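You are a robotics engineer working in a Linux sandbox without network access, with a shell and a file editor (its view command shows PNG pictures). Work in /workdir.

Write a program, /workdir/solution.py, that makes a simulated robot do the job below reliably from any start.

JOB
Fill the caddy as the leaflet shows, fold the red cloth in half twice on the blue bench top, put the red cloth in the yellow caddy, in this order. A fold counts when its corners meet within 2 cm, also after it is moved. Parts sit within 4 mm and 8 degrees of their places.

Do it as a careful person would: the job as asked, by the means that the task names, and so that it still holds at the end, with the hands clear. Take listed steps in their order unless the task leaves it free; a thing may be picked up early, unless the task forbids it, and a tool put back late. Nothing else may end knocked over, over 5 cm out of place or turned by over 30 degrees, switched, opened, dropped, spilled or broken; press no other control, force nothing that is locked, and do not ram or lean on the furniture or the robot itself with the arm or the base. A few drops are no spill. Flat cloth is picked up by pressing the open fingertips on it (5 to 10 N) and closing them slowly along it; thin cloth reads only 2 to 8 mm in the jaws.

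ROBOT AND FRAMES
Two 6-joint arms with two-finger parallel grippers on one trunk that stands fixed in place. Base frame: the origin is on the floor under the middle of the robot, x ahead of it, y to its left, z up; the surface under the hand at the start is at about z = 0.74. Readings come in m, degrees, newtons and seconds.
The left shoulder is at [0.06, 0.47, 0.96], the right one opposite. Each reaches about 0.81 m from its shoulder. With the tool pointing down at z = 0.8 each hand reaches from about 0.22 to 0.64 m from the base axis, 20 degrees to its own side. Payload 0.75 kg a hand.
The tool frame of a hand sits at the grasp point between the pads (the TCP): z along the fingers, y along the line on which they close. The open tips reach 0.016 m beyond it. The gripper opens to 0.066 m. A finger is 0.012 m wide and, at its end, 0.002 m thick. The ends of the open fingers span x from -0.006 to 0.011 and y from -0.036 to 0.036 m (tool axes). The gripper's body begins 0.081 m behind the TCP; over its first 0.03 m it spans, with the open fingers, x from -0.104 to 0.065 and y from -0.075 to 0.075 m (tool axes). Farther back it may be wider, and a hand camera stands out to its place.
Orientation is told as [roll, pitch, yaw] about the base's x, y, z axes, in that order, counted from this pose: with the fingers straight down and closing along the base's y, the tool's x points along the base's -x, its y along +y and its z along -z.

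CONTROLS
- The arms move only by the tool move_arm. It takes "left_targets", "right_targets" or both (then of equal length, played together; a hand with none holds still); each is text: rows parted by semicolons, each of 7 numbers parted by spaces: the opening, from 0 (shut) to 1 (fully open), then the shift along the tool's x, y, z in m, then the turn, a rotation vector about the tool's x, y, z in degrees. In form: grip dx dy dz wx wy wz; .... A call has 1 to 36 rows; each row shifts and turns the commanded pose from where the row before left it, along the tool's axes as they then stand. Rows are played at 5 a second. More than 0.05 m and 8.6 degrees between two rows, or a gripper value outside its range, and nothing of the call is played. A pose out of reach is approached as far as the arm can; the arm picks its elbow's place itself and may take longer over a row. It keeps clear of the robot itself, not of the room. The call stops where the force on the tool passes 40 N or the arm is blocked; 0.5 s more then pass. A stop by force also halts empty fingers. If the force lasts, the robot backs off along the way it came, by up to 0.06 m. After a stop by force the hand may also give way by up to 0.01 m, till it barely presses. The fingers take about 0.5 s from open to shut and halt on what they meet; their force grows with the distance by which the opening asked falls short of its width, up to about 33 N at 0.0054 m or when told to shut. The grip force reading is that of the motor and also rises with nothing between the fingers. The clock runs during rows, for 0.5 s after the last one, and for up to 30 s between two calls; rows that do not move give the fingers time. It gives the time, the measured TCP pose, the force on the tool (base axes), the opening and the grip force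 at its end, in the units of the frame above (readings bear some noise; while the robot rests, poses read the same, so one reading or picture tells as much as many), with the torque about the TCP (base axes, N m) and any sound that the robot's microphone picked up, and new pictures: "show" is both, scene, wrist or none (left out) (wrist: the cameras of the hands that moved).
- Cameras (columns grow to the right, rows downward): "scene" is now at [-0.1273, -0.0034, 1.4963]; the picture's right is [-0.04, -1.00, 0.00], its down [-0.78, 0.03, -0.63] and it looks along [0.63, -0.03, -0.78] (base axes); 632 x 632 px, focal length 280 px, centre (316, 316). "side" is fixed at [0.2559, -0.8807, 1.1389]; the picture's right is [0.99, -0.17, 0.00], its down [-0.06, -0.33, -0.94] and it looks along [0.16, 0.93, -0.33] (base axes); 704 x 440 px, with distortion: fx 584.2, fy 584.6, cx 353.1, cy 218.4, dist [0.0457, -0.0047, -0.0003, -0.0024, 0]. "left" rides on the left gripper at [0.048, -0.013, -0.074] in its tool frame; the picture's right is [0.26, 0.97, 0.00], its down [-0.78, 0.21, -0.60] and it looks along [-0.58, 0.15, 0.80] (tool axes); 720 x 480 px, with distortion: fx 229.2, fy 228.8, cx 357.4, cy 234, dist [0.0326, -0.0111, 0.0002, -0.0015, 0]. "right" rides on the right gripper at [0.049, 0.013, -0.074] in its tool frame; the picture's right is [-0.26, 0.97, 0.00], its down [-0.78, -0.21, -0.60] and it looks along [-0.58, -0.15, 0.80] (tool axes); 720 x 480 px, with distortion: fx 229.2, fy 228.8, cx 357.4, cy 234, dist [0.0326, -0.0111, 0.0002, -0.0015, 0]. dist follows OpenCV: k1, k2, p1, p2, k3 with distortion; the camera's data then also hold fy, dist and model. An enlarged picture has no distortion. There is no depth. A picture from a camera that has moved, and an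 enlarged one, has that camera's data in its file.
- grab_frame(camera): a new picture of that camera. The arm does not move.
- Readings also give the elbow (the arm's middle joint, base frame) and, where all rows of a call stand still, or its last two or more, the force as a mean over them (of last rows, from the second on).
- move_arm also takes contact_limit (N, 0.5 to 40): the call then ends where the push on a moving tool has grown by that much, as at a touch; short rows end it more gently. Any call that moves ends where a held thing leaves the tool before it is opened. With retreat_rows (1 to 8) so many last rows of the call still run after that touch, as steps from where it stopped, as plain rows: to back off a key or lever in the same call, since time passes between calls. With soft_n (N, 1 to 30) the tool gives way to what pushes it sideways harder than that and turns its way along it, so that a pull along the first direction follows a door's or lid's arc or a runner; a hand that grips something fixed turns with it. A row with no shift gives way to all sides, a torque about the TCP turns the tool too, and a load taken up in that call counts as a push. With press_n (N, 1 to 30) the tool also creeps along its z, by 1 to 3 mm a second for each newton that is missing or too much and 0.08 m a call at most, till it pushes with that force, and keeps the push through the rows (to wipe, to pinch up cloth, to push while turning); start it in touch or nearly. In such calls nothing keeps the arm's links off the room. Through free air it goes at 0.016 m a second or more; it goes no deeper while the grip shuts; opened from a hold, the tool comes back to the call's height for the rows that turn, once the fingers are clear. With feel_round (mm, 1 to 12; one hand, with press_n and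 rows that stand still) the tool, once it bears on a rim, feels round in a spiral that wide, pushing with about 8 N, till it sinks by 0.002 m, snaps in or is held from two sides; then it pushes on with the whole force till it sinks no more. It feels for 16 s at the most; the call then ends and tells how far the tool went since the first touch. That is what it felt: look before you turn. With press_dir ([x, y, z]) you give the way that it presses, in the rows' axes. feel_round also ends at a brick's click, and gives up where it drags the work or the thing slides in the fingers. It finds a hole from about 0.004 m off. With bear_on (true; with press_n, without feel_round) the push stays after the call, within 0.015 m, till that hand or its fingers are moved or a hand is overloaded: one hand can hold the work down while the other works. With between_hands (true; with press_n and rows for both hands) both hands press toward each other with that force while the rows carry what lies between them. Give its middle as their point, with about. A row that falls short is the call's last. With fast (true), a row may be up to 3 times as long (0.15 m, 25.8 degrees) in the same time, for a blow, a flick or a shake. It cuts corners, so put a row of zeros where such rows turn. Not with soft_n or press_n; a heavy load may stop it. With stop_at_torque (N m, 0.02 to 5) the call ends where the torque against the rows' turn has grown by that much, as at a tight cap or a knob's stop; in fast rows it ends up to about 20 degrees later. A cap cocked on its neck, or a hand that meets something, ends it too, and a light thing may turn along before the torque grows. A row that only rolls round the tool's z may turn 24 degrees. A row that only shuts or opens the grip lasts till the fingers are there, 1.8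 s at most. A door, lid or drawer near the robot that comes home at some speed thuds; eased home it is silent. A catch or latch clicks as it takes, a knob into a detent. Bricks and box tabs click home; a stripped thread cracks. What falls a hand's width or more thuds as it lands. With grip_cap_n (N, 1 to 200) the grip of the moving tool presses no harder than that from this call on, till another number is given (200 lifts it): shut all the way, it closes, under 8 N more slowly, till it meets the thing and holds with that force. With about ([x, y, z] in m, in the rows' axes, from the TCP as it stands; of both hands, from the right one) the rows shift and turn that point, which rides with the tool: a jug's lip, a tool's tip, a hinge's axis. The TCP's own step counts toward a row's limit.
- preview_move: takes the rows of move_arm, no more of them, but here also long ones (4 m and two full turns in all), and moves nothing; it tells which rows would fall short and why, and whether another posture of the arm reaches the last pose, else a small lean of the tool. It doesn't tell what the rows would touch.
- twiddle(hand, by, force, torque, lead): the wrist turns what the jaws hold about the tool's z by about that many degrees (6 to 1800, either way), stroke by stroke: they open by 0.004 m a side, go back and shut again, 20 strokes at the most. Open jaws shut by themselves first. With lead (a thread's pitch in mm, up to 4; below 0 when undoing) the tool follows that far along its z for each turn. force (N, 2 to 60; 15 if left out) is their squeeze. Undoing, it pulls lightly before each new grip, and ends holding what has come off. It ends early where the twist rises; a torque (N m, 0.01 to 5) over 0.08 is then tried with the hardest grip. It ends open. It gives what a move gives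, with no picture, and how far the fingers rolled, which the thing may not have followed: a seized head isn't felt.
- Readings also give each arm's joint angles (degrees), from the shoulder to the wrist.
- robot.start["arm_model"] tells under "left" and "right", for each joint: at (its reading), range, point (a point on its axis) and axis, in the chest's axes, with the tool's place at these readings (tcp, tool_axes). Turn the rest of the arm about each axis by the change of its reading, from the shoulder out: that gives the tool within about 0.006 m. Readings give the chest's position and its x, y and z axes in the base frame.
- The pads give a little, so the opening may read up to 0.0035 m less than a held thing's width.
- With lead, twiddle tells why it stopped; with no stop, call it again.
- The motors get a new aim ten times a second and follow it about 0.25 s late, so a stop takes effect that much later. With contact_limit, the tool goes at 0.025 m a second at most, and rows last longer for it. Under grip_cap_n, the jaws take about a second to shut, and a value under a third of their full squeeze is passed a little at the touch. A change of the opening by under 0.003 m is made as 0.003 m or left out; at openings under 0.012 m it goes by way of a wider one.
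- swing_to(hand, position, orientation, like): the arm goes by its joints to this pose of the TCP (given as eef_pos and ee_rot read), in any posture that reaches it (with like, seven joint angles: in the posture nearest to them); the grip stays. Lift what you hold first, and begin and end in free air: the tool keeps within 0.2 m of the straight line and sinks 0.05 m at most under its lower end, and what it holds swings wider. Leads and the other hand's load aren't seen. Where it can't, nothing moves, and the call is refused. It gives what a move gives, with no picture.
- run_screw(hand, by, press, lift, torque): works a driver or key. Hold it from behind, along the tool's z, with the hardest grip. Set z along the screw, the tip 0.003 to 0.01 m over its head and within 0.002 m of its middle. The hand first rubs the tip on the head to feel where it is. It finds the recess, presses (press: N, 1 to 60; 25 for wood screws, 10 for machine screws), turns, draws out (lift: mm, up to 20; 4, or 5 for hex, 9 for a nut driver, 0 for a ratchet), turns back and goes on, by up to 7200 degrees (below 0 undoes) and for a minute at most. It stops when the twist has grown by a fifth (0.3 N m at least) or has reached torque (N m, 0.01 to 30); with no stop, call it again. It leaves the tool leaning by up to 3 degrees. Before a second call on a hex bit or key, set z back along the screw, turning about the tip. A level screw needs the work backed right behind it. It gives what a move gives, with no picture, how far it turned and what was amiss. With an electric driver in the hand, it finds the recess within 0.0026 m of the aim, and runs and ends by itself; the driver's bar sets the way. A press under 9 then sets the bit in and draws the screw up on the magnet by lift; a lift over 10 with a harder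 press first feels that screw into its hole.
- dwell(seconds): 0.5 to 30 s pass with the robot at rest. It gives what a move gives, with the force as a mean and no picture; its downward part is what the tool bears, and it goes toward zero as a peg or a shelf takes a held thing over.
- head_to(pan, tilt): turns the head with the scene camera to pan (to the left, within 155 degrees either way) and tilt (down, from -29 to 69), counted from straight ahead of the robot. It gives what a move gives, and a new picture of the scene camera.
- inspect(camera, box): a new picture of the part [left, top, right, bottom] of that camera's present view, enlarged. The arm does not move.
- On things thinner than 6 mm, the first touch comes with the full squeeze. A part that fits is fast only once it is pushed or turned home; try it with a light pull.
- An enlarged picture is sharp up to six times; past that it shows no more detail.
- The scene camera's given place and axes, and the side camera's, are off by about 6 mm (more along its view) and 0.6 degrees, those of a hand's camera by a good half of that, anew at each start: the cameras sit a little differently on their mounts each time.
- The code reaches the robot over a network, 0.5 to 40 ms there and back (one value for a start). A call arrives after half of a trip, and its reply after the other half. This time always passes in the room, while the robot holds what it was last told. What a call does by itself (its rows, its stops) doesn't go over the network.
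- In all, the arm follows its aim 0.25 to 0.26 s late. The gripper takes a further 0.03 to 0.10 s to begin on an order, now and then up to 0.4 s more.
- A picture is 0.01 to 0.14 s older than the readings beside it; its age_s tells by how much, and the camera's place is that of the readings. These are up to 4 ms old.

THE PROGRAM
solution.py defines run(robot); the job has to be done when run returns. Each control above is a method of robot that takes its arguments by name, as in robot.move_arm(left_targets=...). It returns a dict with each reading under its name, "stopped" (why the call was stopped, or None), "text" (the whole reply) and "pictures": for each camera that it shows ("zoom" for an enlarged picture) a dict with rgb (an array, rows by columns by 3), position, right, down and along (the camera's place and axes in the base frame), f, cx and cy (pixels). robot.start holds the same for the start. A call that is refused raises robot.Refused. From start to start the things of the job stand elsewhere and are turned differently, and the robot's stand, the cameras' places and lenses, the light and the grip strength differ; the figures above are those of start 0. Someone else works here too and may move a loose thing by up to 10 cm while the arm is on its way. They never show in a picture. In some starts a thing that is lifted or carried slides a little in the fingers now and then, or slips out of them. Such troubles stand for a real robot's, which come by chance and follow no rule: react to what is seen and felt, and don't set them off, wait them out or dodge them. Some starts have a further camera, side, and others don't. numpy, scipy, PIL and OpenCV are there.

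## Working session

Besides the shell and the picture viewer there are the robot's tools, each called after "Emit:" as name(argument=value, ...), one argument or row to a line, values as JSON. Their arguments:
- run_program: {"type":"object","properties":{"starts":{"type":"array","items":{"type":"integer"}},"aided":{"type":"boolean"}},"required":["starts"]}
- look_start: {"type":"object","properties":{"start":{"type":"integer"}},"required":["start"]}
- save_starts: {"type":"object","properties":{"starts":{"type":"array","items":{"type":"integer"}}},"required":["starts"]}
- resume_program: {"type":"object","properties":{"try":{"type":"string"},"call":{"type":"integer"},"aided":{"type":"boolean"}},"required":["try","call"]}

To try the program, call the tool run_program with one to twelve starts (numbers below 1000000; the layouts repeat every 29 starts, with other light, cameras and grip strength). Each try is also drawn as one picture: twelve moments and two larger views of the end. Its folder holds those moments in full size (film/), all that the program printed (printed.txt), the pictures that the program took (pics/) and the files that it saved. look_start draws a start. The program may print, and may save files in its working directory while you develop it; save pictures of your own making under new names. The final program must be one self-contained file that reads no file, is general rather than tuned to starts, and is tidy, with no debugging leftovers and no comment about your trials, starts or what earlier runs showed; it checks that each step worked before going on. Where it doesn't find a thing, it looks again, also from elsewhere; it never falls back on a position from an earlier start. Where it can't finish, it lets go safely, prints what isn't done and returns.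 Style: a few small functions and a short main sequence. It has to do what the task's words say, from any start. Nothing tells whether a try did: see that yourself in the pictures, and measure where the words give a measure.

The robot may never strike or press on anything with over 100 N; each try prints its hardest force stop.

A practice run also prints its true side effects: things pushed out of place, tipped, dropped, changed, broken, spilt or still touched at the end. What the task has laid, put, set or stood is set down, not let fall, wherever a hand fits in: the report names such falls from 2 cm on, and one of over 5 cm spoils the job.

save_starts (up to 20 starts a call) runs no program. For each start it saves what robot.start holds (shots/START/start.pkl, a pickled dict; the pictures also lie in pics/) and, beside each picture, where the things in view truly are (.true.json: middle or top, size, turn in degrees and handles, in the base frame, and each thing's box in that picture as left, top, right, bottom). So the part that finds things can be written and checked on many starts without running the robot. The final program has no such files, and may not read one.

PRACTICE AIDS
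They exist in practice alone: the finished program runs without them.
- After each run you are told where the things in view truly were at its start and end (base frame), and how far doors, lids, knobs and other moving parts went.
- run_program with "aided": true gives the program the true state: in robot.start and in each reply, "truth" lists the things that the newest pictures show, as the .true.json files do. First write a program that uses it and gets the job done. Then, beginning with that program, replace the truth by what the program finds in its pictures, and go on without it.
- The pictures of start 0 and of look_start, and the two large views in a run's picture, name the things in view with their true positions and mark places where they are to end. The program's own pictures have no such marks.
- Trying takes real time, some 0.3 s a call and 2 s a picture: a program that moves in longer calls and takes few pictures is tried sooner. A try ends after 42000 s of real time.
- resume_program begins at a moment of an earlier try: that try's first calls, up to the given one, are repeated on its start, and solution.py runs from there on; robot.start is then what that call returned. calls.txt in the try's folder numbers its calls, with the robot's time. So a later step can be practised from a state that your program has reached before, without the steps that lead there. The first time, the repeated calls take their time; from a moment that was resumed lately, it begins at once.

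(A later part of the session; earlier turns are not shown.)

View /workdir/m1.png

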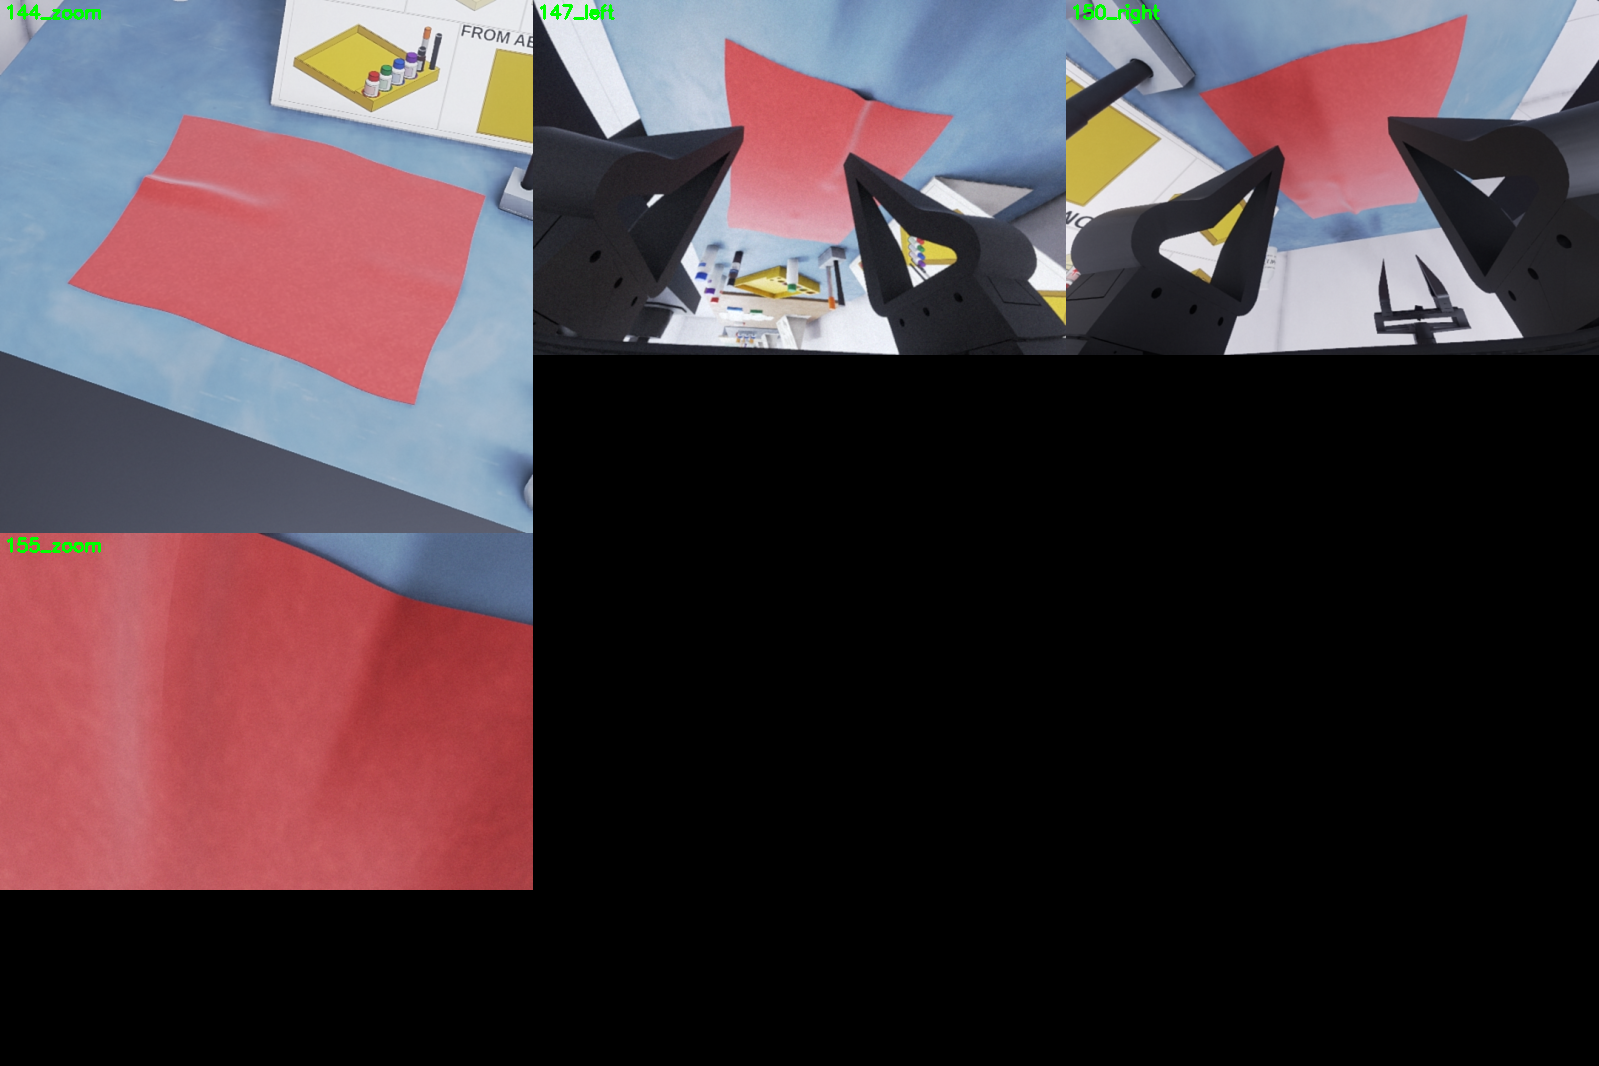

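```bash
cd /workdir && cat src/a_base.py src/b_view.py
```

```text
"""Fill the sampling caddy, fold the cloth twice and lay it in the caddy.

Poses are 4 x 4 matrices in the base frame; lengths are in metres.
"""
import collections
import contextlib
import itertools
import re

import cv2
import numpy as np
from scipy.spatial.transform import Rotation

inv, norm, rad = np.linalg.inv, np.linalg.norm, np.radians
UP = np.array([0.0, 0.0, 1.0])
DOWN = np.diag([-1.0, 1.0, -1.0])   # the tool's axes with the fingers straight down
TIP = np.array([[1, 0, 0, 0.0025], [0, 1, 0, 0], [0, 0, 1, 0.016], [0, 0, 0, 1]])   # between the fingertips
BENCH = 0.74
RIM = 0.034                         # height of the caddy's block of holes
WALL = 0.0255                       # height of the caddy's walls
FLOOR = 0.005                       # height of the caddy's floor
BAY = np.array([-0.028, 0, FLOOR])  # the middle of the caddy's open bay
HOLES = {                           # x, y and radius in the caddy's frame, as the leaflet shows
    "red": (0.1, -0.099, 0.0185), "green": (0.1, -0.052, 0.0185),
    "blue": (0.1, -0.005, 0.0185), "purple": (0.1, 0.042, 0.0185),
    "spirit": (0.1, 0.079, 0.0134), "thermometer": (0.0825, 0.109, 0.0077),
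    "marker": (0.1175, 0.109, 0.0077)}


class Trouble(Exception):
    """A step did not work."""


# ---------------------------------------------------------------- geometry

def turn(vector):
    return Rotation.from_rotvec(vector).as_matrix()


def frame(axes=np.eye(3), origin=(0, 0, 0)):
    pose = np.eye(4)
    pose[:3, :3], pose[:3, 3] = axes, origin
    return pose


def nudge(step):
    """The pose of a shift and a rotation vector."""
    return frame(turn(step[3:6]), step[:3])


def twist(pose):
    return np.r_[pose[:3, 3], Rotation.from_matrix(pose[:3, :3]).as_rotvec()]


def apply(pose, points):
    return np.asarray(points) @ pose[:3, :3].T + pose[:3, 3]


def apply_each(poses, edges):
    return np.einsum("kij,snj->skni", poses[:, :3, :3], edges) + poses[:, None, :3, 3]


def shifted(pose, by):
    return frame(pose[:3, :3], pose[:3, 3] + by)


def gap(start, goal):
    """Shift and rotation vector from one pose to another, in base axes."""
    return np.r_[(goal - start)[:3, 3], twist(goal @ inv(start))[3:]]


def blend(start, goal, share):
    step = gap(start, goal) * share
    return frame(turn(step[3:]) @ start[:3, :3], start[:3, 3] + step[:3])


def unit(vector):
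    return vector / (norm(vector, axis=-1, keepdims=True) + 1e-12)


def heading(vector):
    return np.arctan2(vector[1], vector[0])


def along(angle):
    return np.array([np.cos(angle), np.sin(angle), 0.0])


def tool_pose(point, yaw, tilt=0.0):
    """The fingers lean from straight down toward `yaw` and close level, across it."""
    return frame(turn(UP * yaw) @ turn([0, -tilt, 0]) @ DOWN, point)


def tip_pose(point, yaw, tilt=0.0, roll=0.0):
    """The same with the fingertips at the point, and rolled about the level line along `yaw`."""
    return frame(turn(along(yaw) * roll) @ tool_pose(point, yaw, tilt)[:3, :3], point) @ inv(TIP)


def leaned(pose, spin):
    """A tool's pose turned about its fingertips."""
    tips = pose @ TIP
    return frame(turn(spin) @ tips[:3, :3], tips[:3, 3]) @ inv(TIP)


def on_bench(point, yaw=0.0):
    return frame(turn(UP * yaw), (point[0], point[1], BENCH))


def slopes(function, at):
    """The value of a function and its Jacobian."""
    value = function(at)
    return value, np.stack([(function(at + 1e-5 * e) - value) / 1e-5 for e in np.eye(len(at))], 1)


# ---------------------------------------------------------------- pictures

MOUNT_SPREAD = np.array([0.0025, 0.0025, 0.0035, 0.004, 0.004, 0.004])   # how far a hand's camera may sit off its place


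class View:
    """A picture with its camera's pose and lens."""

    def __init__(self, picture):
        axes = np.c_[picture["right"], picture["down"], picture["along"]]
        self.rgb = cv2.GaussianBlur(picture["rgb"].astype(np.float32), (0, 0), 0.8)
        self.told = frame(Rotation.from_matrix(axes).as_matrix(), picture["position"])
        self.pose = self.told
        self.focal = np.array([picture["f"], picture.get("fy", picture["f"])])
        self.centre = np.array([picture["cx"], picture["cy"]]) - 0.5
        self.dist = np.array(picture.get("dist", np.zeros(5)), float)

    def pixel(self, points, pose=None):
        """Where points of the base frame show; those behind the camera fall outside."""
        local = apply(inv(self.pose if pose is None else pose), points)
        x, y = (np.clip(local[..., i] / np.maximum(local[..., 2], 1e-4), -2.2, 2.2) for i in (0, 1))
        k1, k2, p1, p2, k3 = self.dist
        r = np.minimum(x * x + y * y, 4)
        return self.centre + self.focal * np.stack(
            [x * k + 2 * p1 * x * y + p2 * (r + 2 * x * x), y * k + p1 * (r + 2 * y * y) + 2 * p2 * x * y], -1)

    def on_plane(self, pixels, height):
        """The points at a given height that show at pixels of an undistorted picture."""
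        flat = (pixels - self.centre) / self.focal
        rays = np.insert(flat, 2, 1, axis=-1) @ self.pose[:3, :3].T
        return self.pose[:3, 3] + rays * (height - self.pose[2, 3]) / rays[..., 2:]

    def outline(self, mask, height):
        """The outline of the mask's largest patch, taken to lie at a given height."""
        mask = cv2.morphologyEx(mask.astype(np.uint8), cv2.MORPH_CLOSE, np.ones((3, 3)))
        patches = cv2.findContours(mask, cv2.RETR_EXTERNAL, cv2.CHAIN_APPROX_NONE)[0]
        if not patches:
            raise Trouble("nothing of that colour is in view")
        return self.on_plane(max(patches, key=cv2.contourArea)[:, 0], height)

    def blank(self, image, points):
        """Clear the part of an image that the points span."""
        return cv2.fillConvexPoly(image, cv2.convexHull(self.pixel(points).astype(np.int32)), 0)

    def box(self, points):
        """The part of the picture that holds the points."""
        pixels, size = self.pixel(points), np.array(self.rgb.shape[1::-1])
        low, high = np.clip(pixels.min(0), 0, size), np.clip(pixels.max(0), 0, size)
        half = size / 2 * np.clip(((high - low) / size).max(), 1 / 6, 1)
        middle = np.clip((low + high) / 2, half, size - half)
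        return [int(round(v)) for v in np.r_[middle - half, middle + half]]


def sample(image, pixels):
    pixels = pixels.astype(np.float32)
    return cv2.remap(image, pixels[..., 0], pixels[..., 1], cv2.INTER_LINEAR, borderValue=(np.nan,) * 4)


def yellowness(rgb):
    """From 0.2 to 0.6 on the caddy, about 0 on wood and white, below 0 on the bench."""
    red, green, blue = np.moveaxis(rgb, -1, 0)
    return (green - blue - np.abs(red - green)) / (rgb.max(-1) + 10)


def middles(ends):
    """Middle and outward normal of short edges given by the pixels of their two ends."""
    return ends.mean(0), unit((ends[1] - ends[0])[..., ::-1] * [-1, 1])


def fit_edges(project, strength, spread, reaches):
    """Fit a model's edges to a picture.

    project(x) gives the edges' ends in pixels, strength(pixels) the step across them along
    rows of pixels; spread is the prior's deviation of x. Gives x, its information matrix and
    which edges were met.
    """
    x, prior = np.zeros(len(spread)), np.diag(1 / np.square(spread))
    for reach in reaches:
        middle, normal = middles(project(x))
        steps = np.arange(-reach - 2, reach + 2.1, 0.5)
        step = np.nan_to_num(strength(middle[:, None] + steps[:, None] * normal[:, None]))
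        peaks = (step[:, 1:-1] > 1) & (step[:, 1:-1] >= np.maximum(step[:, :-2], step[:, 2:]))
        steps, seen = steps[2:-2], peaks.any(1)
        best = np.argmax(peaks * (step * np.exp(-0.5 * (steps / reach) ** 2))[:, 1:-1], 1) + 1
        before, peak, after = (step[np.arange(len(step)), best + i] for i in (-1, 0, 1))
        fine = 0.25 * np.clip((before - after) / np.minimum(before - 2 * peak + after, -1e-6), -2, 2)
        found = middle + (steps[best] + fine)[:, None] * normal
        for scale in reach / np.array([3, 3, 5, 5]):
            miss, slope = slopes(lambda y: ((project(y).mean(0) - found) * normal).sum(1), x)
            weight = seen / (2 * scale * (1 + (miss / scale) ** 2)) ** 2
            information = slope.T @ (slope * weight[:, None])
            x = x - np.linalg.solve(information + prior, slope.T @ (weight * miss) + prior @ x)
    return x, information, seen & (np.abs(miss) < reaches[-1] / 3)


def fit_fingers(view, mount):
    """The error of a hand camera's mount, from the dark ends of the open fingers; its information; the edges met."""
    outline = np.array([(0.0167, 0.0509, -0.024), (0.0082, 0.0346, 0.016), (0.0082, 0.033, 0.016),
                        (-0.0017, 0.033, 0.016), (-0.0043, 0.033, 0.002)])
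    lines = [np.linspace(a, b, int(norm(b - a) / 0.0015) + 1)[1:-1] for a, b in itertools.pairwise(outline)]
    edges = np.concatenate([[line[:-1], line[1:]] for line in lines], 1)
    edges, bright = np.concatenate([edges, edges[::-1] * [1, -1, 1]], 1), view.rgb.max(2)

    def strength(pixels):
        rows = sample(bright, pixels)
        return (rows[:, 4:] - rows[:, :-4]) / 8

    def fit(start):
        x, information, met = fit_edges(lambda x: view.pixel(edges, mount @ nudge(start + x)), strength,
                                        2 * MOUNT_SPREAD, (12, 8, 5, 3, 3))
        return start + x, information, met

    return max((fit(np.r_[shift, np.zeros(4)]) for shift in itertools.product((-0.005, 0, 0.005), repeat=2)),
               key=lambda fit: fit[2].sum())


# ---------------------------------------------------------------- the caddy

def caddy_edges(eye):
    """Short edges on the caddy's outline and round its holes, seen from a point; all in the caddy's frame.

    The yellow lies to their left. Also tells which of them are rims of plain holes.
    """
    corners = [(-0.13, -0.124), (0.07, -0.124), (0.13, -0.124), (0.13, 0.124), (0.07, 0.124), (-0.13, 0.124)]
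    edges = []
    for a, b in itertools.pairwise(np.insert(corners + corners[:1], 2, 0, axis=1)):
        height = 0 if np.cross(eye - a, b - a)[2] > 0 else RIM if min(a[0], b[0]) > 0 else WALL
        shares = np.arange(0.0035, norm(b - a), 0.007)
        edges += [(a + unit(b - a) * share + UP * height, unit(b - a), False) for share in shares]
    for (x, y, radius), angle in itertools.product(HOLES.values(), rad(np.arange(0, 360, 12))):
        plain = radius < 0.015
        edges.append(([x, y, RIM] + along(angle) * (radius if plain else 0.0227), along(angle - np.pi / 2), plain))
    points, ways, plain = map(np.array, zip(*edges))
    return points + 0.0005 * np.array([-1, 1])[:, None, None] * ways, plain


def best_overlap(view, poses, blur=2):
    """Of many similar poses of the caddy, the one whose edges lie best on the picture's."""
    edges, plain = caddy_edges(apply(inv(poses[len(poses) // 2]), view.pose[:3, 3]))
    score = cv2.GaussianBlur(np.clip(yellowness(view.rgb), 0, 0.2), (0, 0), blur)
    middle, normal = middles(view.pixel(apply_each(poses, edges[:, ~plain])))
    inner, outer = (sample(score, middle + side * blur * normal) for side in (-1.5, 1.5))
    return poses[np.argmax(np.nansum(inner - outer, 1))]


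def fit_caddy(view, caddy, spread=(0.01, 0.04), reaches=(24, 14, 8, 5, 3, 3)):
    """The camera pose from which the caddy looks as it does, its information, and the edges met."""
    edges, plain = caddy_edges(apply(inv(caddy), view.pose[:3, 3]))
    edges = apply(caddy, edges)

    def strength(pixels):
        rows = sample(view.rgb, pixels)
        wide = np.pad(rows, ((0, 0), (8, 3), (0, 0)), "edge")
        yellow, red = yellowness(wide), wide[..., 0] + 1
        inner = np.minimum(yellow[:, :-15], yellow[:, 5:-10])
        fall = np.where(plain[:, None], 1 - red[:, 15:] / red[:, 5:-10], inner - yellow[:, 15:])
        return norm(rows[:, :-4] - rows[:, 4:], axis=2) / 12 * np.clip(fall / 0.08 - 1, 0, 1) * (inner > 0.06)

    x, information, met = max((fit_edges(lambda x: view.pixel(edges, view.pose @ nudge(x)), strength, np.repeat(spread, 3),
                                         reaches[first:]) for first in range(len(reaches) - 2)), key=lambda fit: fit[2].sum())
    return view.pose @ nudge(x), information, met


def search_caddy(view, caddy):
    """The same for a camera whose pose is only roughly known."""
    spins = turn(rad(list(itertools.product(range(-8, 9), range(-8, 9), range(-10, 11, 2)))))
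    seen, fits = best_overlap(view, np.array([view.pose @ frame(spin) @ inv(view.pose) @ caddy for spin in spins]), 4), []
    for lean in ((0, 0, 0), (0.04, 0, 0), (-0.04, 0, 0), (0, 0.04, 0), (0, -0.04, 0)):
        guess = seen @ frame(turn(lean))
        eye, information, met = fit_caddy(view, guess)
        fits.append((caddy @ inv(guess) @ eye, information, met))
    return max(fits, key=lambda fit: fit[2].sum())


def spot_caddy(view):
    """The square of the caddy's size that best covers a scene picture's largest yellow patch."""
    outline, squares = view.outline(yellowness(view.rgb) > 0.17, BENCH + 0.015), []
    for yaw in rad(np.arange(0, 90, 1.5)):
        plan = on_bench(outline.mean(0), yaw) @ frame(origin=(-0.32, -0.32, 0))
        hull = cv2.convexHull(np.int32(apply(inv(plan), outline)[:, :2] / 0.004 + 0.5))
        top = cv2.fillConvexPoly(np.zeros((160, 160), np.float32), hull, 1)
        _, score, _, place = cv2.minMaxLoc(cv2.blur(top, (57, 57)) + cv2.blur(top, (65, 65)) - cv2.blur(top, (75, 75)))
        squares.append((score, yaw, *apply(plan, np.r_[place, 0] * 0.004)))
    _, yaw, *point = max(squares)
    return on_bench(point, yaw)


def find_caddy(view):
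    """Search an enlarged scene picture for the caddy's pose."""
    square, fits = spot_caddy(view), []
    for quarter in (0, 90, 180, 270):
        caddy = square @ frame(turn(UP * rad(quarter)))
        for shifts, spins, blur in ((np.arange(-10, 11) * 0.006, np.arange(-9, 10, 3), 5), (np.arange(-4, 5) * 0.003, range(-3, 4), 2)):
            poses = [caddy @ frame(turn(UP * rad(spin))) for spin in spins]
            caddy = best_overlap(view, np.array([shifted(pose, (x, y, 0)) for pose in poses for x in shifts for y in shifts]), blur)
        eye, _, met = fit_caddy(view, caddy, (0.02, 0.03), (8, 5, 3, 3))
        fits.append((view.pose @ inv(eye) @ caddy, met.sum()))
    pose, met = max(fits, key=lambda fit: fit[1])
    if met < 120:
        raise Trouble("the caddy isn't in this picture")
    return pose


# ---------------------------------------------------------------- the cloth and the bench

def redness(rgb):
    """About 0.6 on the cloth; below 0.2 on the bench, the caddy and wood."""
    red, green, blue = np.moveaxis(rgb, -1, 0)
    return (red - green - np.abs(green - blue)) / (red + 20)


class Cloth:
    """The cloth as a picture shows it. Its corners go near left, near right, far right, far left."""

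    def __init__(self, view):
        self.outline = view.outline(redness(view.rgb) > 0.2, BENCH + 0.002)
        self.view = view #DEV
        angle = rad((cv2.minAreaRect(self.outline[:, :2].astype(np.float32))[2] + 45) % 90 - 45)
        self.corners = np.array([self.outline[np.argmax(self.outline @ along(angle + way))]
                                 for way in rad([135, 225, 315, 45])])
        self.middle = self.corners.mean(0)
        self.leftward = unit(self.corners[0] - self.corners[1])
        self.ahead = np.cross(self.leftward, UP)
        self.width = norm(self.corners[0] - self.corners[1])
        self.sides = norm(self.corners[[3, 2]] - self.corners[[0, 1]], axis=1)
        self.depth = self.sides.max()

    def rim(self, point, way):
        """Where the outline is met from a point within it, along a way."""
        offsets = self.outline - point
        ahead = offsets[(np.abs(offsets @ np.cross(UP, way)) < 0.02) & (offsets @ way > 0)] @ way
        if not len(ahead):
            raise Trouble("the cloth is out of shape")
        return point + way * np.median(ahead)

    def side_frame(self, right, length):
        """A frame at a right corner, with its y along the near or far side there, fitted over some length."""
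        across, onward = ((self.outline - self.corners[right]) @ way for way in (self.leftward, self.ahead))
        side = (np.abs(onward) < 0.035) & (across > 0.02) & (across < length)
        if side.sum() < 10:
            raise Trouble("the cloth is out of shape")
        return on_bench(self.corner(right), heading(self.ahead) - np.polyfit(across[side], onward[side], 1)[0])

    def corner(self, which, later=None):
        """A corner of the box that holds all the layers there, in this picture or a later one."""
        ways, outline = np.array([self.ahead, self.leftward]), (Cloth(later) if later else self).outline
        ways *= np.sign(ways @ (self.corners[which] - self.middle))[:, None]
        corner = outline[np.argmax(outline @ ways.sum(0))]
        near = outline[norm(outline - corner, axis=1) < 0.04]
        return np.percentile(near @ ways.T, 92, axis=0) @ ways + UP * BENCH

    def shows(self, view):
        """Whether another picture has red all over the cloth's inner part, wherever no finger hides it."""
        rgb = sample(view.rgb, view.pixel(0.7 * self.outline[None] + 0.3 * self.middle))
        red = redness(rgb)[rgb.max(-1) > 70] > 0.2
        return red.sum() > 0.9 * len(red)

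    def fit(self, view):
        """The camera pose from which the outline looks as it does, its information, and the edges met."""
        red, edges = redness(view.rgb), np.stack([self.outline[:-12:8], self.outline[12::8]])

        def strength(pixels):
            rows = sample(red, pixels)
            return (rows[:, :-4] - rows[:, 4:]) / 0.1 * (sample(view.rgb.max(2), pixels)[:, 4:] > 70)

        fits = [fit_edges(lambda x: view.pixel(edges, view.pose @ nudge(x)), strength, np.repeat([0.008, 0.015], 3),
                          (*wide, 24, 12, 6, 4)) for wide in ((), (50, 36, 24))]
        x, information, met = max(fits, key=lambda fit: fit[2].sum())
        return view.pose @ nudge(x), information, met


def find_brink(view, xs, ys):
    """Which of the ys is the bench's left edge, where its blue gives way to the pale wall beyond."""
    rgb = sample(view.rgb, view.pixel(np.stack(np.broadcast_arrays(xs[:, None], ys, BENCH), -1)))
    inner, outer = rgb[:, :-8] + 1, rgb[:, 8:] + 1
    steps = np.log(outer[..., 0] / inner[..., 0])
    fading = np.log(inner[..., 2] / outer[..., 2]) + steps
    steps = np.where((inner[..., 2] > np.maximum(inner[..., 0], 70)) & (fading > 0.1), steps, 0)
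    score = np.convolve(np.nan_to_num(steps).clip(0).mean(0), np.ones(5) / 5, "same")
    if score.max() < 0.03:
        raise Trouble("the bench's edge isn't in view")
    return ys[4 + score.argmax()]
```

```bash
cd /workdir && cat src/c_arm.py
```

```text
# ---------------------------------------------------------------- the arms

JOINTS = [0, 1, 3, 4, 5, 6]
STRETCH = 0.588                     # the wrist's greatest working distance from the shoulder
STIFFNESS = np.array([43, 150, 130, 10, 37, 10])   # of the joints, N m per radian
WRIST = 0.2                         # from the wrist to the TCP


class Arm:
    """One arm. It learns how the true hand differs from the readings and makes up for friction."""

    def __init__(self, cell, side):
        self.cell, self.side = cell, side
        model, chest = cell.reply["arm_model"][side], np.array(cell.reply["chest position"])
        self.pivots = np.array(model["point"])[JOINTS] + chest
        self.axes = unit(np.array(model["axis"])[JOINTS])
        self.zero = rad(model["at"])[JOINTS]
        self.limits = rad(model["range"])[JOINTS]
        self.rest = frame(Rotation.from_matrix(np.transpose(model["tool_axes"])).as_matrix(), model["tcp"] + chest)
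        self.shoulder = self.pivots[1]
        self.aim = self.read()
        self.mount = inv(self.aim) @ cell.lenses[side].told
        # Errors: six joint offsets, the camera's mount, and the arm's place in the scene camera's frame.
        self.errors = np.zeros(16)
        self.doubt = np.diag(np.square([0.01, 0.012, 0.02, 0.04, 0.03, 0.04, *MOUNT_SPREAD, 0.011, 0.011, 0.002, 0.01]))
        self.leaning = np.zeros(6)  # the way each joint moved last
        self.stopped = False
        self.grip = 1.0
        self.held = None            # the pose of a held part in the tool's frame

    def reading(self, name):
        return self.cell.reply[f"{self.side}_{name}"]

    def read(self):
        axes = Rotation.from_euler("xyz", self.reading("ee_rot"), degrees=True).as_matrix()
        return frame(axes @ DOWN, self.reading("eef_pos"))

    def chain(self, angles):
        """The tool's pose at these joint angles, and its Jacobian."""
        pose, pivots, axes = np.eye(4), [], []
        for pivot, axis, spin in zip(self.pivots, self.axes, turn(self.axes * (angles - self.zero)[:, None])):
            pivots.append(apply(pose, pivot))
            axes.append(pose[:3, :3] @ axis)
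            pose = pose @ frame(spin, pivot - spin @ pivot)
        pose = pose @ self.rest
        return pose, np.c_[np.cross(axes, pose[:3, 3] - pivots), axes].T

    def solve(self, goal, angles):
        """Joint angles near the given ones that reach the goal, or come within a centimetre of it."""
        for damping in np.repeat([1e-6, 1e-3], 30):
            pose, jacobian = self.chain(angles)
            miss = gap(pose, goal)
            if norm(miss) < 2e-5:
                return angles
            step = np.linalg.solve(jacobian.T @ jacobian + damping * np.eye(6), jacobian.T @ miss)
            angles = angles + step * min(1, 0.3 / norm(step))
        if norm(miss) > 0.01:
            raise Trouble(f"the {self.side} hand can't reach {goal[:3, 3].round(2)}")
        return angles

    def angles(self):
        return self.solve(self.read(), rad(self.reading("joint angles"))[JOINTS])

    def stand(self, errors):
        return frame(turn(UP * errors[15]), errors[12:15] + self.shoulder) @ frame(origin=-self.shoulder)

    def hand(self, angles=None, errors=None):
        """The true pose of the tool."""
        errors = self.errors if errors is None else errors
        return self.stand(errors) @ self.chain((self.angles() if angles is None else angles) + errors[:6])[0]

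    def tip(self):
        return (self.hand() @ TIP)[:3, 3]

    def eye(self, angles=None, errors=None):
        """The true pose of the hand's camera."""
        return self.hand(angles, errors) @ self.mount @ nudge((self.errors if errors is None else errors)[6:12])

    def motors(self, goal, near):
        """The joint readings at which the tool truly is at the goal."""
        return self.solve(inv(self.stand(self.errors)) @ goal, near + self.errors[:6]) - self.errors[:6]

    def learn(self, mismatch, noise):
        """Update the errors so that a measurement's mismatch shrinks (a Kalman step)."""
        miss, slope = slopes(mismatch, self.errors)
        gain = self.doubt @ slope.T @ inv(slope @ self.doubt @ slope.T + noise)
        self.errors = self.errors - gain @ miss
        self.doubt = self.doubt - gain @ slope @ self.doubt + np.diag([1e-6] * 6 + [0] * 10)

    def learn_eye(self, eye, information):
        angles = self.angles()
        self.learn(lambda errors: twist(inv(eye) @ self.eye(angles, errors)),
                   inv(information + np.eye(6)) + np.diag(np.repeat([0.0008, 0.0025], 3) ** 2))

    def lag(self, angles, leaning):
        """How far the joints rest from their aims, by weight and by friction."""
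        lever = norm(self.chain(angles)[0][:2, 3] - self.shoulder[:2]) - 0.05 * abs(np.sin(angles[[1, 2, 4]].sum()))
        sag = np.array([0, 2.8 * lever, 0.35, 0, 0, 0])
        return rad(sag - leaning * np.array([0.13, 0.15 + 1.8 * lever, 0.55, 0.2, 0.3, 0.25]))

    def bearing(self, point):
        return heading(point - self.shoulder)

    def stretch(self, pose):
        return norm(pose[:3, 3] - WRIST * pose[:3, 2] - self.shoulder)

    def reaches(self, pose):
        return self.stretch(pose) <= STRETCH

    def bend(self, pose):
        """The sine of the angle by which the tool points below the forearm; near 0 the wrist would spin."""
        wrist = pose[:3, 3] - WRIST * pose[:3, 2] - self.shoulder
        slope = np.arcsin(wrist[2] / norm(wrist)) - np.arccos(min(norm(wrist) / 0.6, 1))
        return unit(wrist[:2]) @ pose[:2, 2] * np.sin(slope) - pose[2, 2] * np.cos(slope)

    def least_tilt(self, point):
        """The least lean from straight down with which the tool reaches a point (inf: it can't)."""
        return next((tilt for tilt in rad(np.arange(0, 71, 2))
                     if self.reaches(tool_pose(point, self.bearing(point), tilt))), np.inf)

    def raised(self, pose, height):
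        """A pose lifted by some height, and drawn toward the shoulder as far as the arm needs."""
        pose = shifted(pose, UP * height)
        while not self.reaches(pose):
            pose = shifted(pose, -0.005 * along(self.bearing(pose[:3, 3])))
        return pose

    def eased(self, pose):
        """A pose leaned about its fingertips as far as the arm needs to reach it."""
        axis = unit(np.cross(pose[:3, 2], pose[:3, 3] - self.shoulder))
        for angle in rad(np.arange(70)):
            if self.reaches(leaned(pose, axis * angle)):
                return leaned(pose, axis * angle)
        raise Trouble(f"the {self.side} hand can't reach {pose[:3, 3].round(2)}")

    def aims(self, path):
        """The poses to command so that the tool truly follows a path."""
        angles = self.angles()
        bias = 0 if self.stopped else angles - self.solve(self.aim, angles) - self.lag(angles, self.leaning)
        aims = []
        for pose in path:
            ahead = self.motors(pose, angles)
            self.leaning = np.where(np.abs(ahead - angles) > rad(0.04), np.sign(ahead - angles), self.leaning)
            angles = ahead
            aims.append(self.chain(angles - self.lag(angles, self.leaning) - bias)[0])
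        return aims

    def move(self, *goals, **options):
        return self.cell.move({self: goals}, **options)

    def settle(self, goal, within=0.002, tries=4):
        for _ in range(tries):
            if norm(gap(self.hand(), goal) * np.repeat([1, 0.1], 3)) < within:
                break
            self.move(goal)

    def jaws(self, *openings, **options):
        """Work the fingers, one row for each opening, while the tool stays."""
        return self.cell.play({self: [(self.aim, opening) for opening in openings]}, **options)

    def loaded(self, aim, force):
        """The aim with which the soft joints push by a further force."""
        angles = self.solve(aim, self.angles())
        return self.chain(angles + force @ self.chain(angles)[1][:3] / STIFFNESS)[0]

    def press(self, pose, newtons, way=-UP):
        """Bear on the bench with the fingertips of a pose, learning where it is. Gives the aim without the push."""
        for _ in range(5):
            self.settle(shifted(pose, -way * 0.012), 0.003)
            self.move(pose, step=0.004)
            light = self.aim
            self.touched=self.hand() #DEV
            self.cell.play({self: [(self.loaded(light, way * newtons * share), self.grip) for share in (0.4, 0.7, 1, 1)]})
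            angles, miss = self.angles(), (self.hand() - pose) @ TIP
            print('felt',way[1:],mm(miss[:3,3]),self.reading('force')) #DEV
            self.learn(lambda errors: way @ ((self.hand(angles, errors) - pose) @ TIP)[:3, 3:], [[0.001 ** 2]])
            if abs(way @ miss[:3, 3]) < 0.0025:
                return light
            self.cell.play({self: [(light, self.grip)]})
        raise Trouble(f"the {self.side} hand doesn't find the bench")

    def creep(self, point, shift):
        """Shift a point of the tool by a few millimetres, without reversing the shoulder or elbow.
        Gives the shift that is due."""
        angles = self.angles()
        pose, jacobian = self.chain(angles + self.errors[:6])
        lever = jacobian[:3] + np.cross(jacobian[3:].T, pose[:3, :3] @ point).T
        step = np.linalg.solve(jacobian, [0, 0, shift[2], 0, 0, 0])
        onward = np.where(np.isin(range(6), (1, 2)) & (step * self.leaning < 0), 0, step)
        if 0.4 * shift[2] ** 2 < lever[2] @ onward * shift[2] < 2 * shift[2] ** 2:
            step = onward
        sideways = lever[:2, [0, 4]]
        step[[0, 4]] += np.linalg.solve(sideways.T @ sideways + 0.005 * np.eye(2), sideways.T @ (shift - lever @ step)[:2])
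        before, self.leaning = self.leaning, np.where(np.abs(step) > rad(0.03), np.sign(step), self.leaning)
        slack = 0.8 * (self.lag(angles, before) - self.lag(angles, self.leaning))
        self.cell.play({self: [(self.chain(self.solve(self.aim, angles) + step + slack)[0], self.grip)]})
        return lever @ step

    def posture(self, goal):
        """The joint readings for a pose, with the elbow up and all joints within their ranges."""
        side = 1 if self.side == "left" else -1
        bearing = self.bearing(goal[:3, 3])
        spin = (bearing - heading(goal[:3, 1]) + 1.5 * np.pi) % (2 * np.pi) - np.pi
        angles = self.motors(goal, np.array([-side * bearing, 0.4, 1.3, 0, 1.2, -side * spin]))
        if np.any(np.abs(angles - self.limits.mean(1)) > np.diff(self.limits)[:, 0] / 2 - rad(4)):
            raise Trouble(f"the {self.side} arm has no posture for {goal[:3, 3].round(2)}")
        return angles

    def manages(self, pose):
        """Whether the arm holds a pose with ease, its wrist well bent."""
        try:
            return 0.2 < self.stretch(pose) <= STRETCH and self.posture(pose)[4] > rad(18)
        except Trouble:
            return False

    def swing(self, goal):
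        """Go through free air to a pose, by the joints; this also tells the arm's aim anew."""
        angles = self.posture(goal)
        self.leaning = np.sign(angles - self.angles())
        aim = self.chain(angles - self.lag(angles, self.leaning))[0]
        euler = Rotation.from_matrix(aim[:3, :3] @ DOWN).as_euler("xyz", degrees=True)
        try:
            self.cell.call("swing_to", hand=self.side, position=aim[:3, 3].tolist(), orientation=euler.tolist(),
                           like=np.insert(np.degrees(angles), 2, 0).tolist())
            self.aim, self.stopped = aim, False
        except self.cell.robot.Refused:
            self.carry(goal)

    def carry(self, goal):
        """Go gently to a pose by the joints, never below the lower end."""
        start, end = self.angles(), self.posture(goal)
        count = int(np.abs(end - start).max() / rad(5)) + 2
        path = [self.hand(angles) for angles in np.linspace(start, end, count)]
        low = min(path[0][2, 3], goal[2, 3])
        self.move(*(shifted(pose, UP * max(0, low - pose[2, 3])) for pose in path[1:]))

    def park(self):
        side = 1 if self.side == "left" else -1
        aside = tool_pose((0.27, 0.62 * side, 1.08), rad(35 * side))
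        if norm(gap(self.hand(), aside)[:3]) > 0.05:
            self.swing(aside)

    def look(self, points=None):
        """A picture of the hand's camera, enlarged on the points if any are given."""
        view = self.cell.picture(self.side, self.eye(), points)
        view.pose = self.eye()
        return view

    def sight_fingers(self):
        """Learn how the camera sits, from the open fingers in its picture. Tells whether they were seen clearly."""
        x, information, met = fit_fingers(self.look(), self.mount)
        print('fingers',self.side,met.mean().round(2),(x*U).round(1)) #DEV
        if met.mean() > 0.7:
            self.learn(lambda errors: errors[6:12] - x, inv(information + np.eye(6)) + np.diag(np.square(MOUNT_SPREAD / 6)))
        return met.mean() > 0.7

    def sight(self, fit, least, within, points=None):
        """Measure the camera's pose on the caddy; learn from it if enough edges are met and the pose is near enough."""
        view = self.look(points)
        eye, information, met = fit(view, self.cell.caddy)
        print('calib',self.side,met.sum(),(gap(view.pose,eye)*U).round(1)) #DEV
        if met.sum() >= least and norm(gap(view.pose, eye)[:3]) < within:
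            self.learn_eye(eye, information)


def short_rows(rows):
    """Each arm's list of (pose, opening), with long steps cut into those that a call allows."""
    short, aims = {arm: [] for arm in rows}, [arm.aim for arm in rows]
    for row in zip(*rows.values()):
        steps = [gap(aim, pose) for aim, (pose, _) in zip(aims, row)]
        parts = 1 + int(max(max(norm(step[:3]) / 0.049, norm(step[3:]) / rad(8.4)) for step in steps))
        for arm, aim, (pose, opening) in zip(rows, aims, row):
            short[arm] += [(blend(aim, pose, (i + 1) / parts), opening) for i in range(parts)]
        aims = [pose for pose, _ in row]
    return short


def row_text(aim, rows):
    steps = [twist(inv(a) @ b) * np.repeat([1, 180 / np.pi], 3) for a, b in itertools.pairwise([aim, *(pose for pose, _ in rows)])]
    return ";".join(" ".join(f"{value:.5f}" for value in [opening, *step]) for step, (_, opening) in zip(steps, rows))


class Cell:
    """The robot and what it knows of the bench."""

    def __init__(self, robot):
        self.robot, self.reply = robot, robot.start
        self.lenses = {name: View(picture) for name, picture in robot.start["pictures"].items()}
        self.left, self.right = self.arms = [Arm(self, side) for side in ("left", "right")]
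        self.scene_error = np.eye(4)
        self.caddy = None           # its pose

    def call(self, control, **arguments):
        reply = getattr(self.robot, control)(**arguments)
        if "left_eef_pos" in reply:
            self.reply = reply
        return reply

    def picture(self, camera, pose, points):
        if points is None:
            return View(self.call("grab_frame", camera=camera)["pictures"][camera])
        self.lenses[camera].pose = pose
        return View(self.call("inspect", camera=camera, box=self.lenses[camera].box(points))["pictures"]["zoom"])

    def scene(self, points=None):
        """A picture of the scene camera, enlarged on the points if any are given."""
        view = self.picture("scene", self.scene_error @ self.lenses["scene"].told, points)
        view.pose = self.scene_error @ view.told
        return view

    def clear(self):
        """Take the empty hands out of the scene camera's view."""
        for arm in self.arms:
            if arm.grip > 0:
                arm.park()

    def turn_head(self, pan):
        """Turn the scene camera, which keeps the error of its mount. Gives its picture."""
        before, view = self.lenses["scene"].told, View(self.call("head_to", pan=pan, tilt=50)["pictures"]["scene"])
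        self.scene_error = view.told @ inv(before) @ self.scene_error @ before @ inv(view.told)
        self.lenses["scene"], view.pose = view, self.scene_error @ view.told
        return view

    def play(self, rows, **options):
        """Command each arm's list of (pose, opening). Cloth that gathers in the fingers can end a call
        as if it had left them; then the rest is played anew."""
        for _ in range(20):
            rows = short_rows(rows)
            count = min(36, *map(len, rows.values()))
            reply = self.call("move_arm", **options,
                              **{f"{arm.side}_targets": row_text(arm.aim, rows[arm][:count]) for arm in rows})
            stop = reply["stopped"]
            if any(float(miss) > 0.005 for miss in re.findall(r"short by ([\d.]+) m", reply["text"])):
                stop = "a hand has fallen short of its aim"
            for arm in rows:
                aim, arm.grip = rows[arm][count - 1]
                arm.aim, arm.stopped = arm.read() if stop else aim, bool(stop)
            if stop and ("left the tool" not in stop or any(arm.held is not None for arm in rows)):
                raise Trouble(stop)
            done = min(int(re.search(r"\d+", stop)[0]), count) - 1 if stop else count
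            rows = {arm: todo[done:] for arm, todo in rows.items()}
            if not all(rows.values()):
                return
        raise Trouble("the cloth keeps slipping")

    def move(self, goals, step=0.035, **options):
        """Take arms together along straight lines through their lists of true poses."""
        paths, starts = {arm: [] for arm in goals}, [arm.hand() for arm in goals]
        for ends in zip(*goals.values()):
            steps = [gap(a, b) for a, b in zip(starts, ends)]
            parts = 1 + int(max(max(norm(s[:3]) / step, norm(s[3:]) / rad(7)) for s in steps))
            for arm, a, b in zip(goals, starts, ends):
                paths[arm] += [blend(a, b, (i + 1) / parts) for i in range(parts)]
            starts = ends
        return self.play({arm: [(aim, arm.grip) for aim in arm.aims(path)] for arm, path in paths.items()}, **options)


def caddy_corners(caddy, margin=0.0):
    return apply(caddy, list(itertools.product((-0.13 - margin, 0.13 + margin), (-0.124 - margin, 0.124 + margin), (0, RIM))))


def survey(cell):
    """Find the caddy. The first time, the scene camera is levelled on it."""
    cell.clear()
    for pan in (0, -20, 20):
        with contextlib.suppress(Trouble):
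            view = cell.scene(caddy_corners(spot_caddy(cell.turn_head(pan)), 0.05))
            seen = find_caddy(view)
            if cell.caddy is None:
                cell.caddy = on_bench(seen[:3, 3], heading(seen[:, 0]))
                cell.scene_error = cell.caddy @ inv(seen) @ cell.scene_error
            else:
                cell.caddy = on_bench(view.on_plane(view.pixel(seen[:3, 3]), BENCH), heading(seen[:, 0]))
            return
    raise Trouble("the caddy isn't seen")


def calibrate(arm):
    """Look at the fingers, and at the caddy from several postures, to learn the arm's errors."""
    middle, mount_known = arm.cell.caddy[:3, 3], False
    bearing, distance = arm.bearing(middle), min(norm((middle - arm.shoulder)[:2]), 0.68)
    arm.jaws(1)
    for height, back, swerve, spin, margin in ((0.28, 0.1, 0, 0, 0.08), (0.2, 0.06, 0.12, -50, 0.05),
                                               (0.2, 0.06, -0.12, 50, 0.04), (0.24, 0.2, 0, 0, 0.04)):
        point = on_bench(arm.shoulder + along(bearing + swerve) * (distance - back))[:3, 3] + UP * height
        tilt = max(min(np.arctan2(norm((middle - point)[:2]), height) - rad(25), rad(36)), arm.least_tilt(point))
        arm.swing(arm.eased(tool_pose(point, heading(middle - point), tilt) @ frame(turn(UP * rad(spin)))))
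        mount_known = mount_known or arm.sight_fingers()
        arm.sight(search_caddy, 140, 0.06, caddy_corners(arm.cell.caddy, margin))
```

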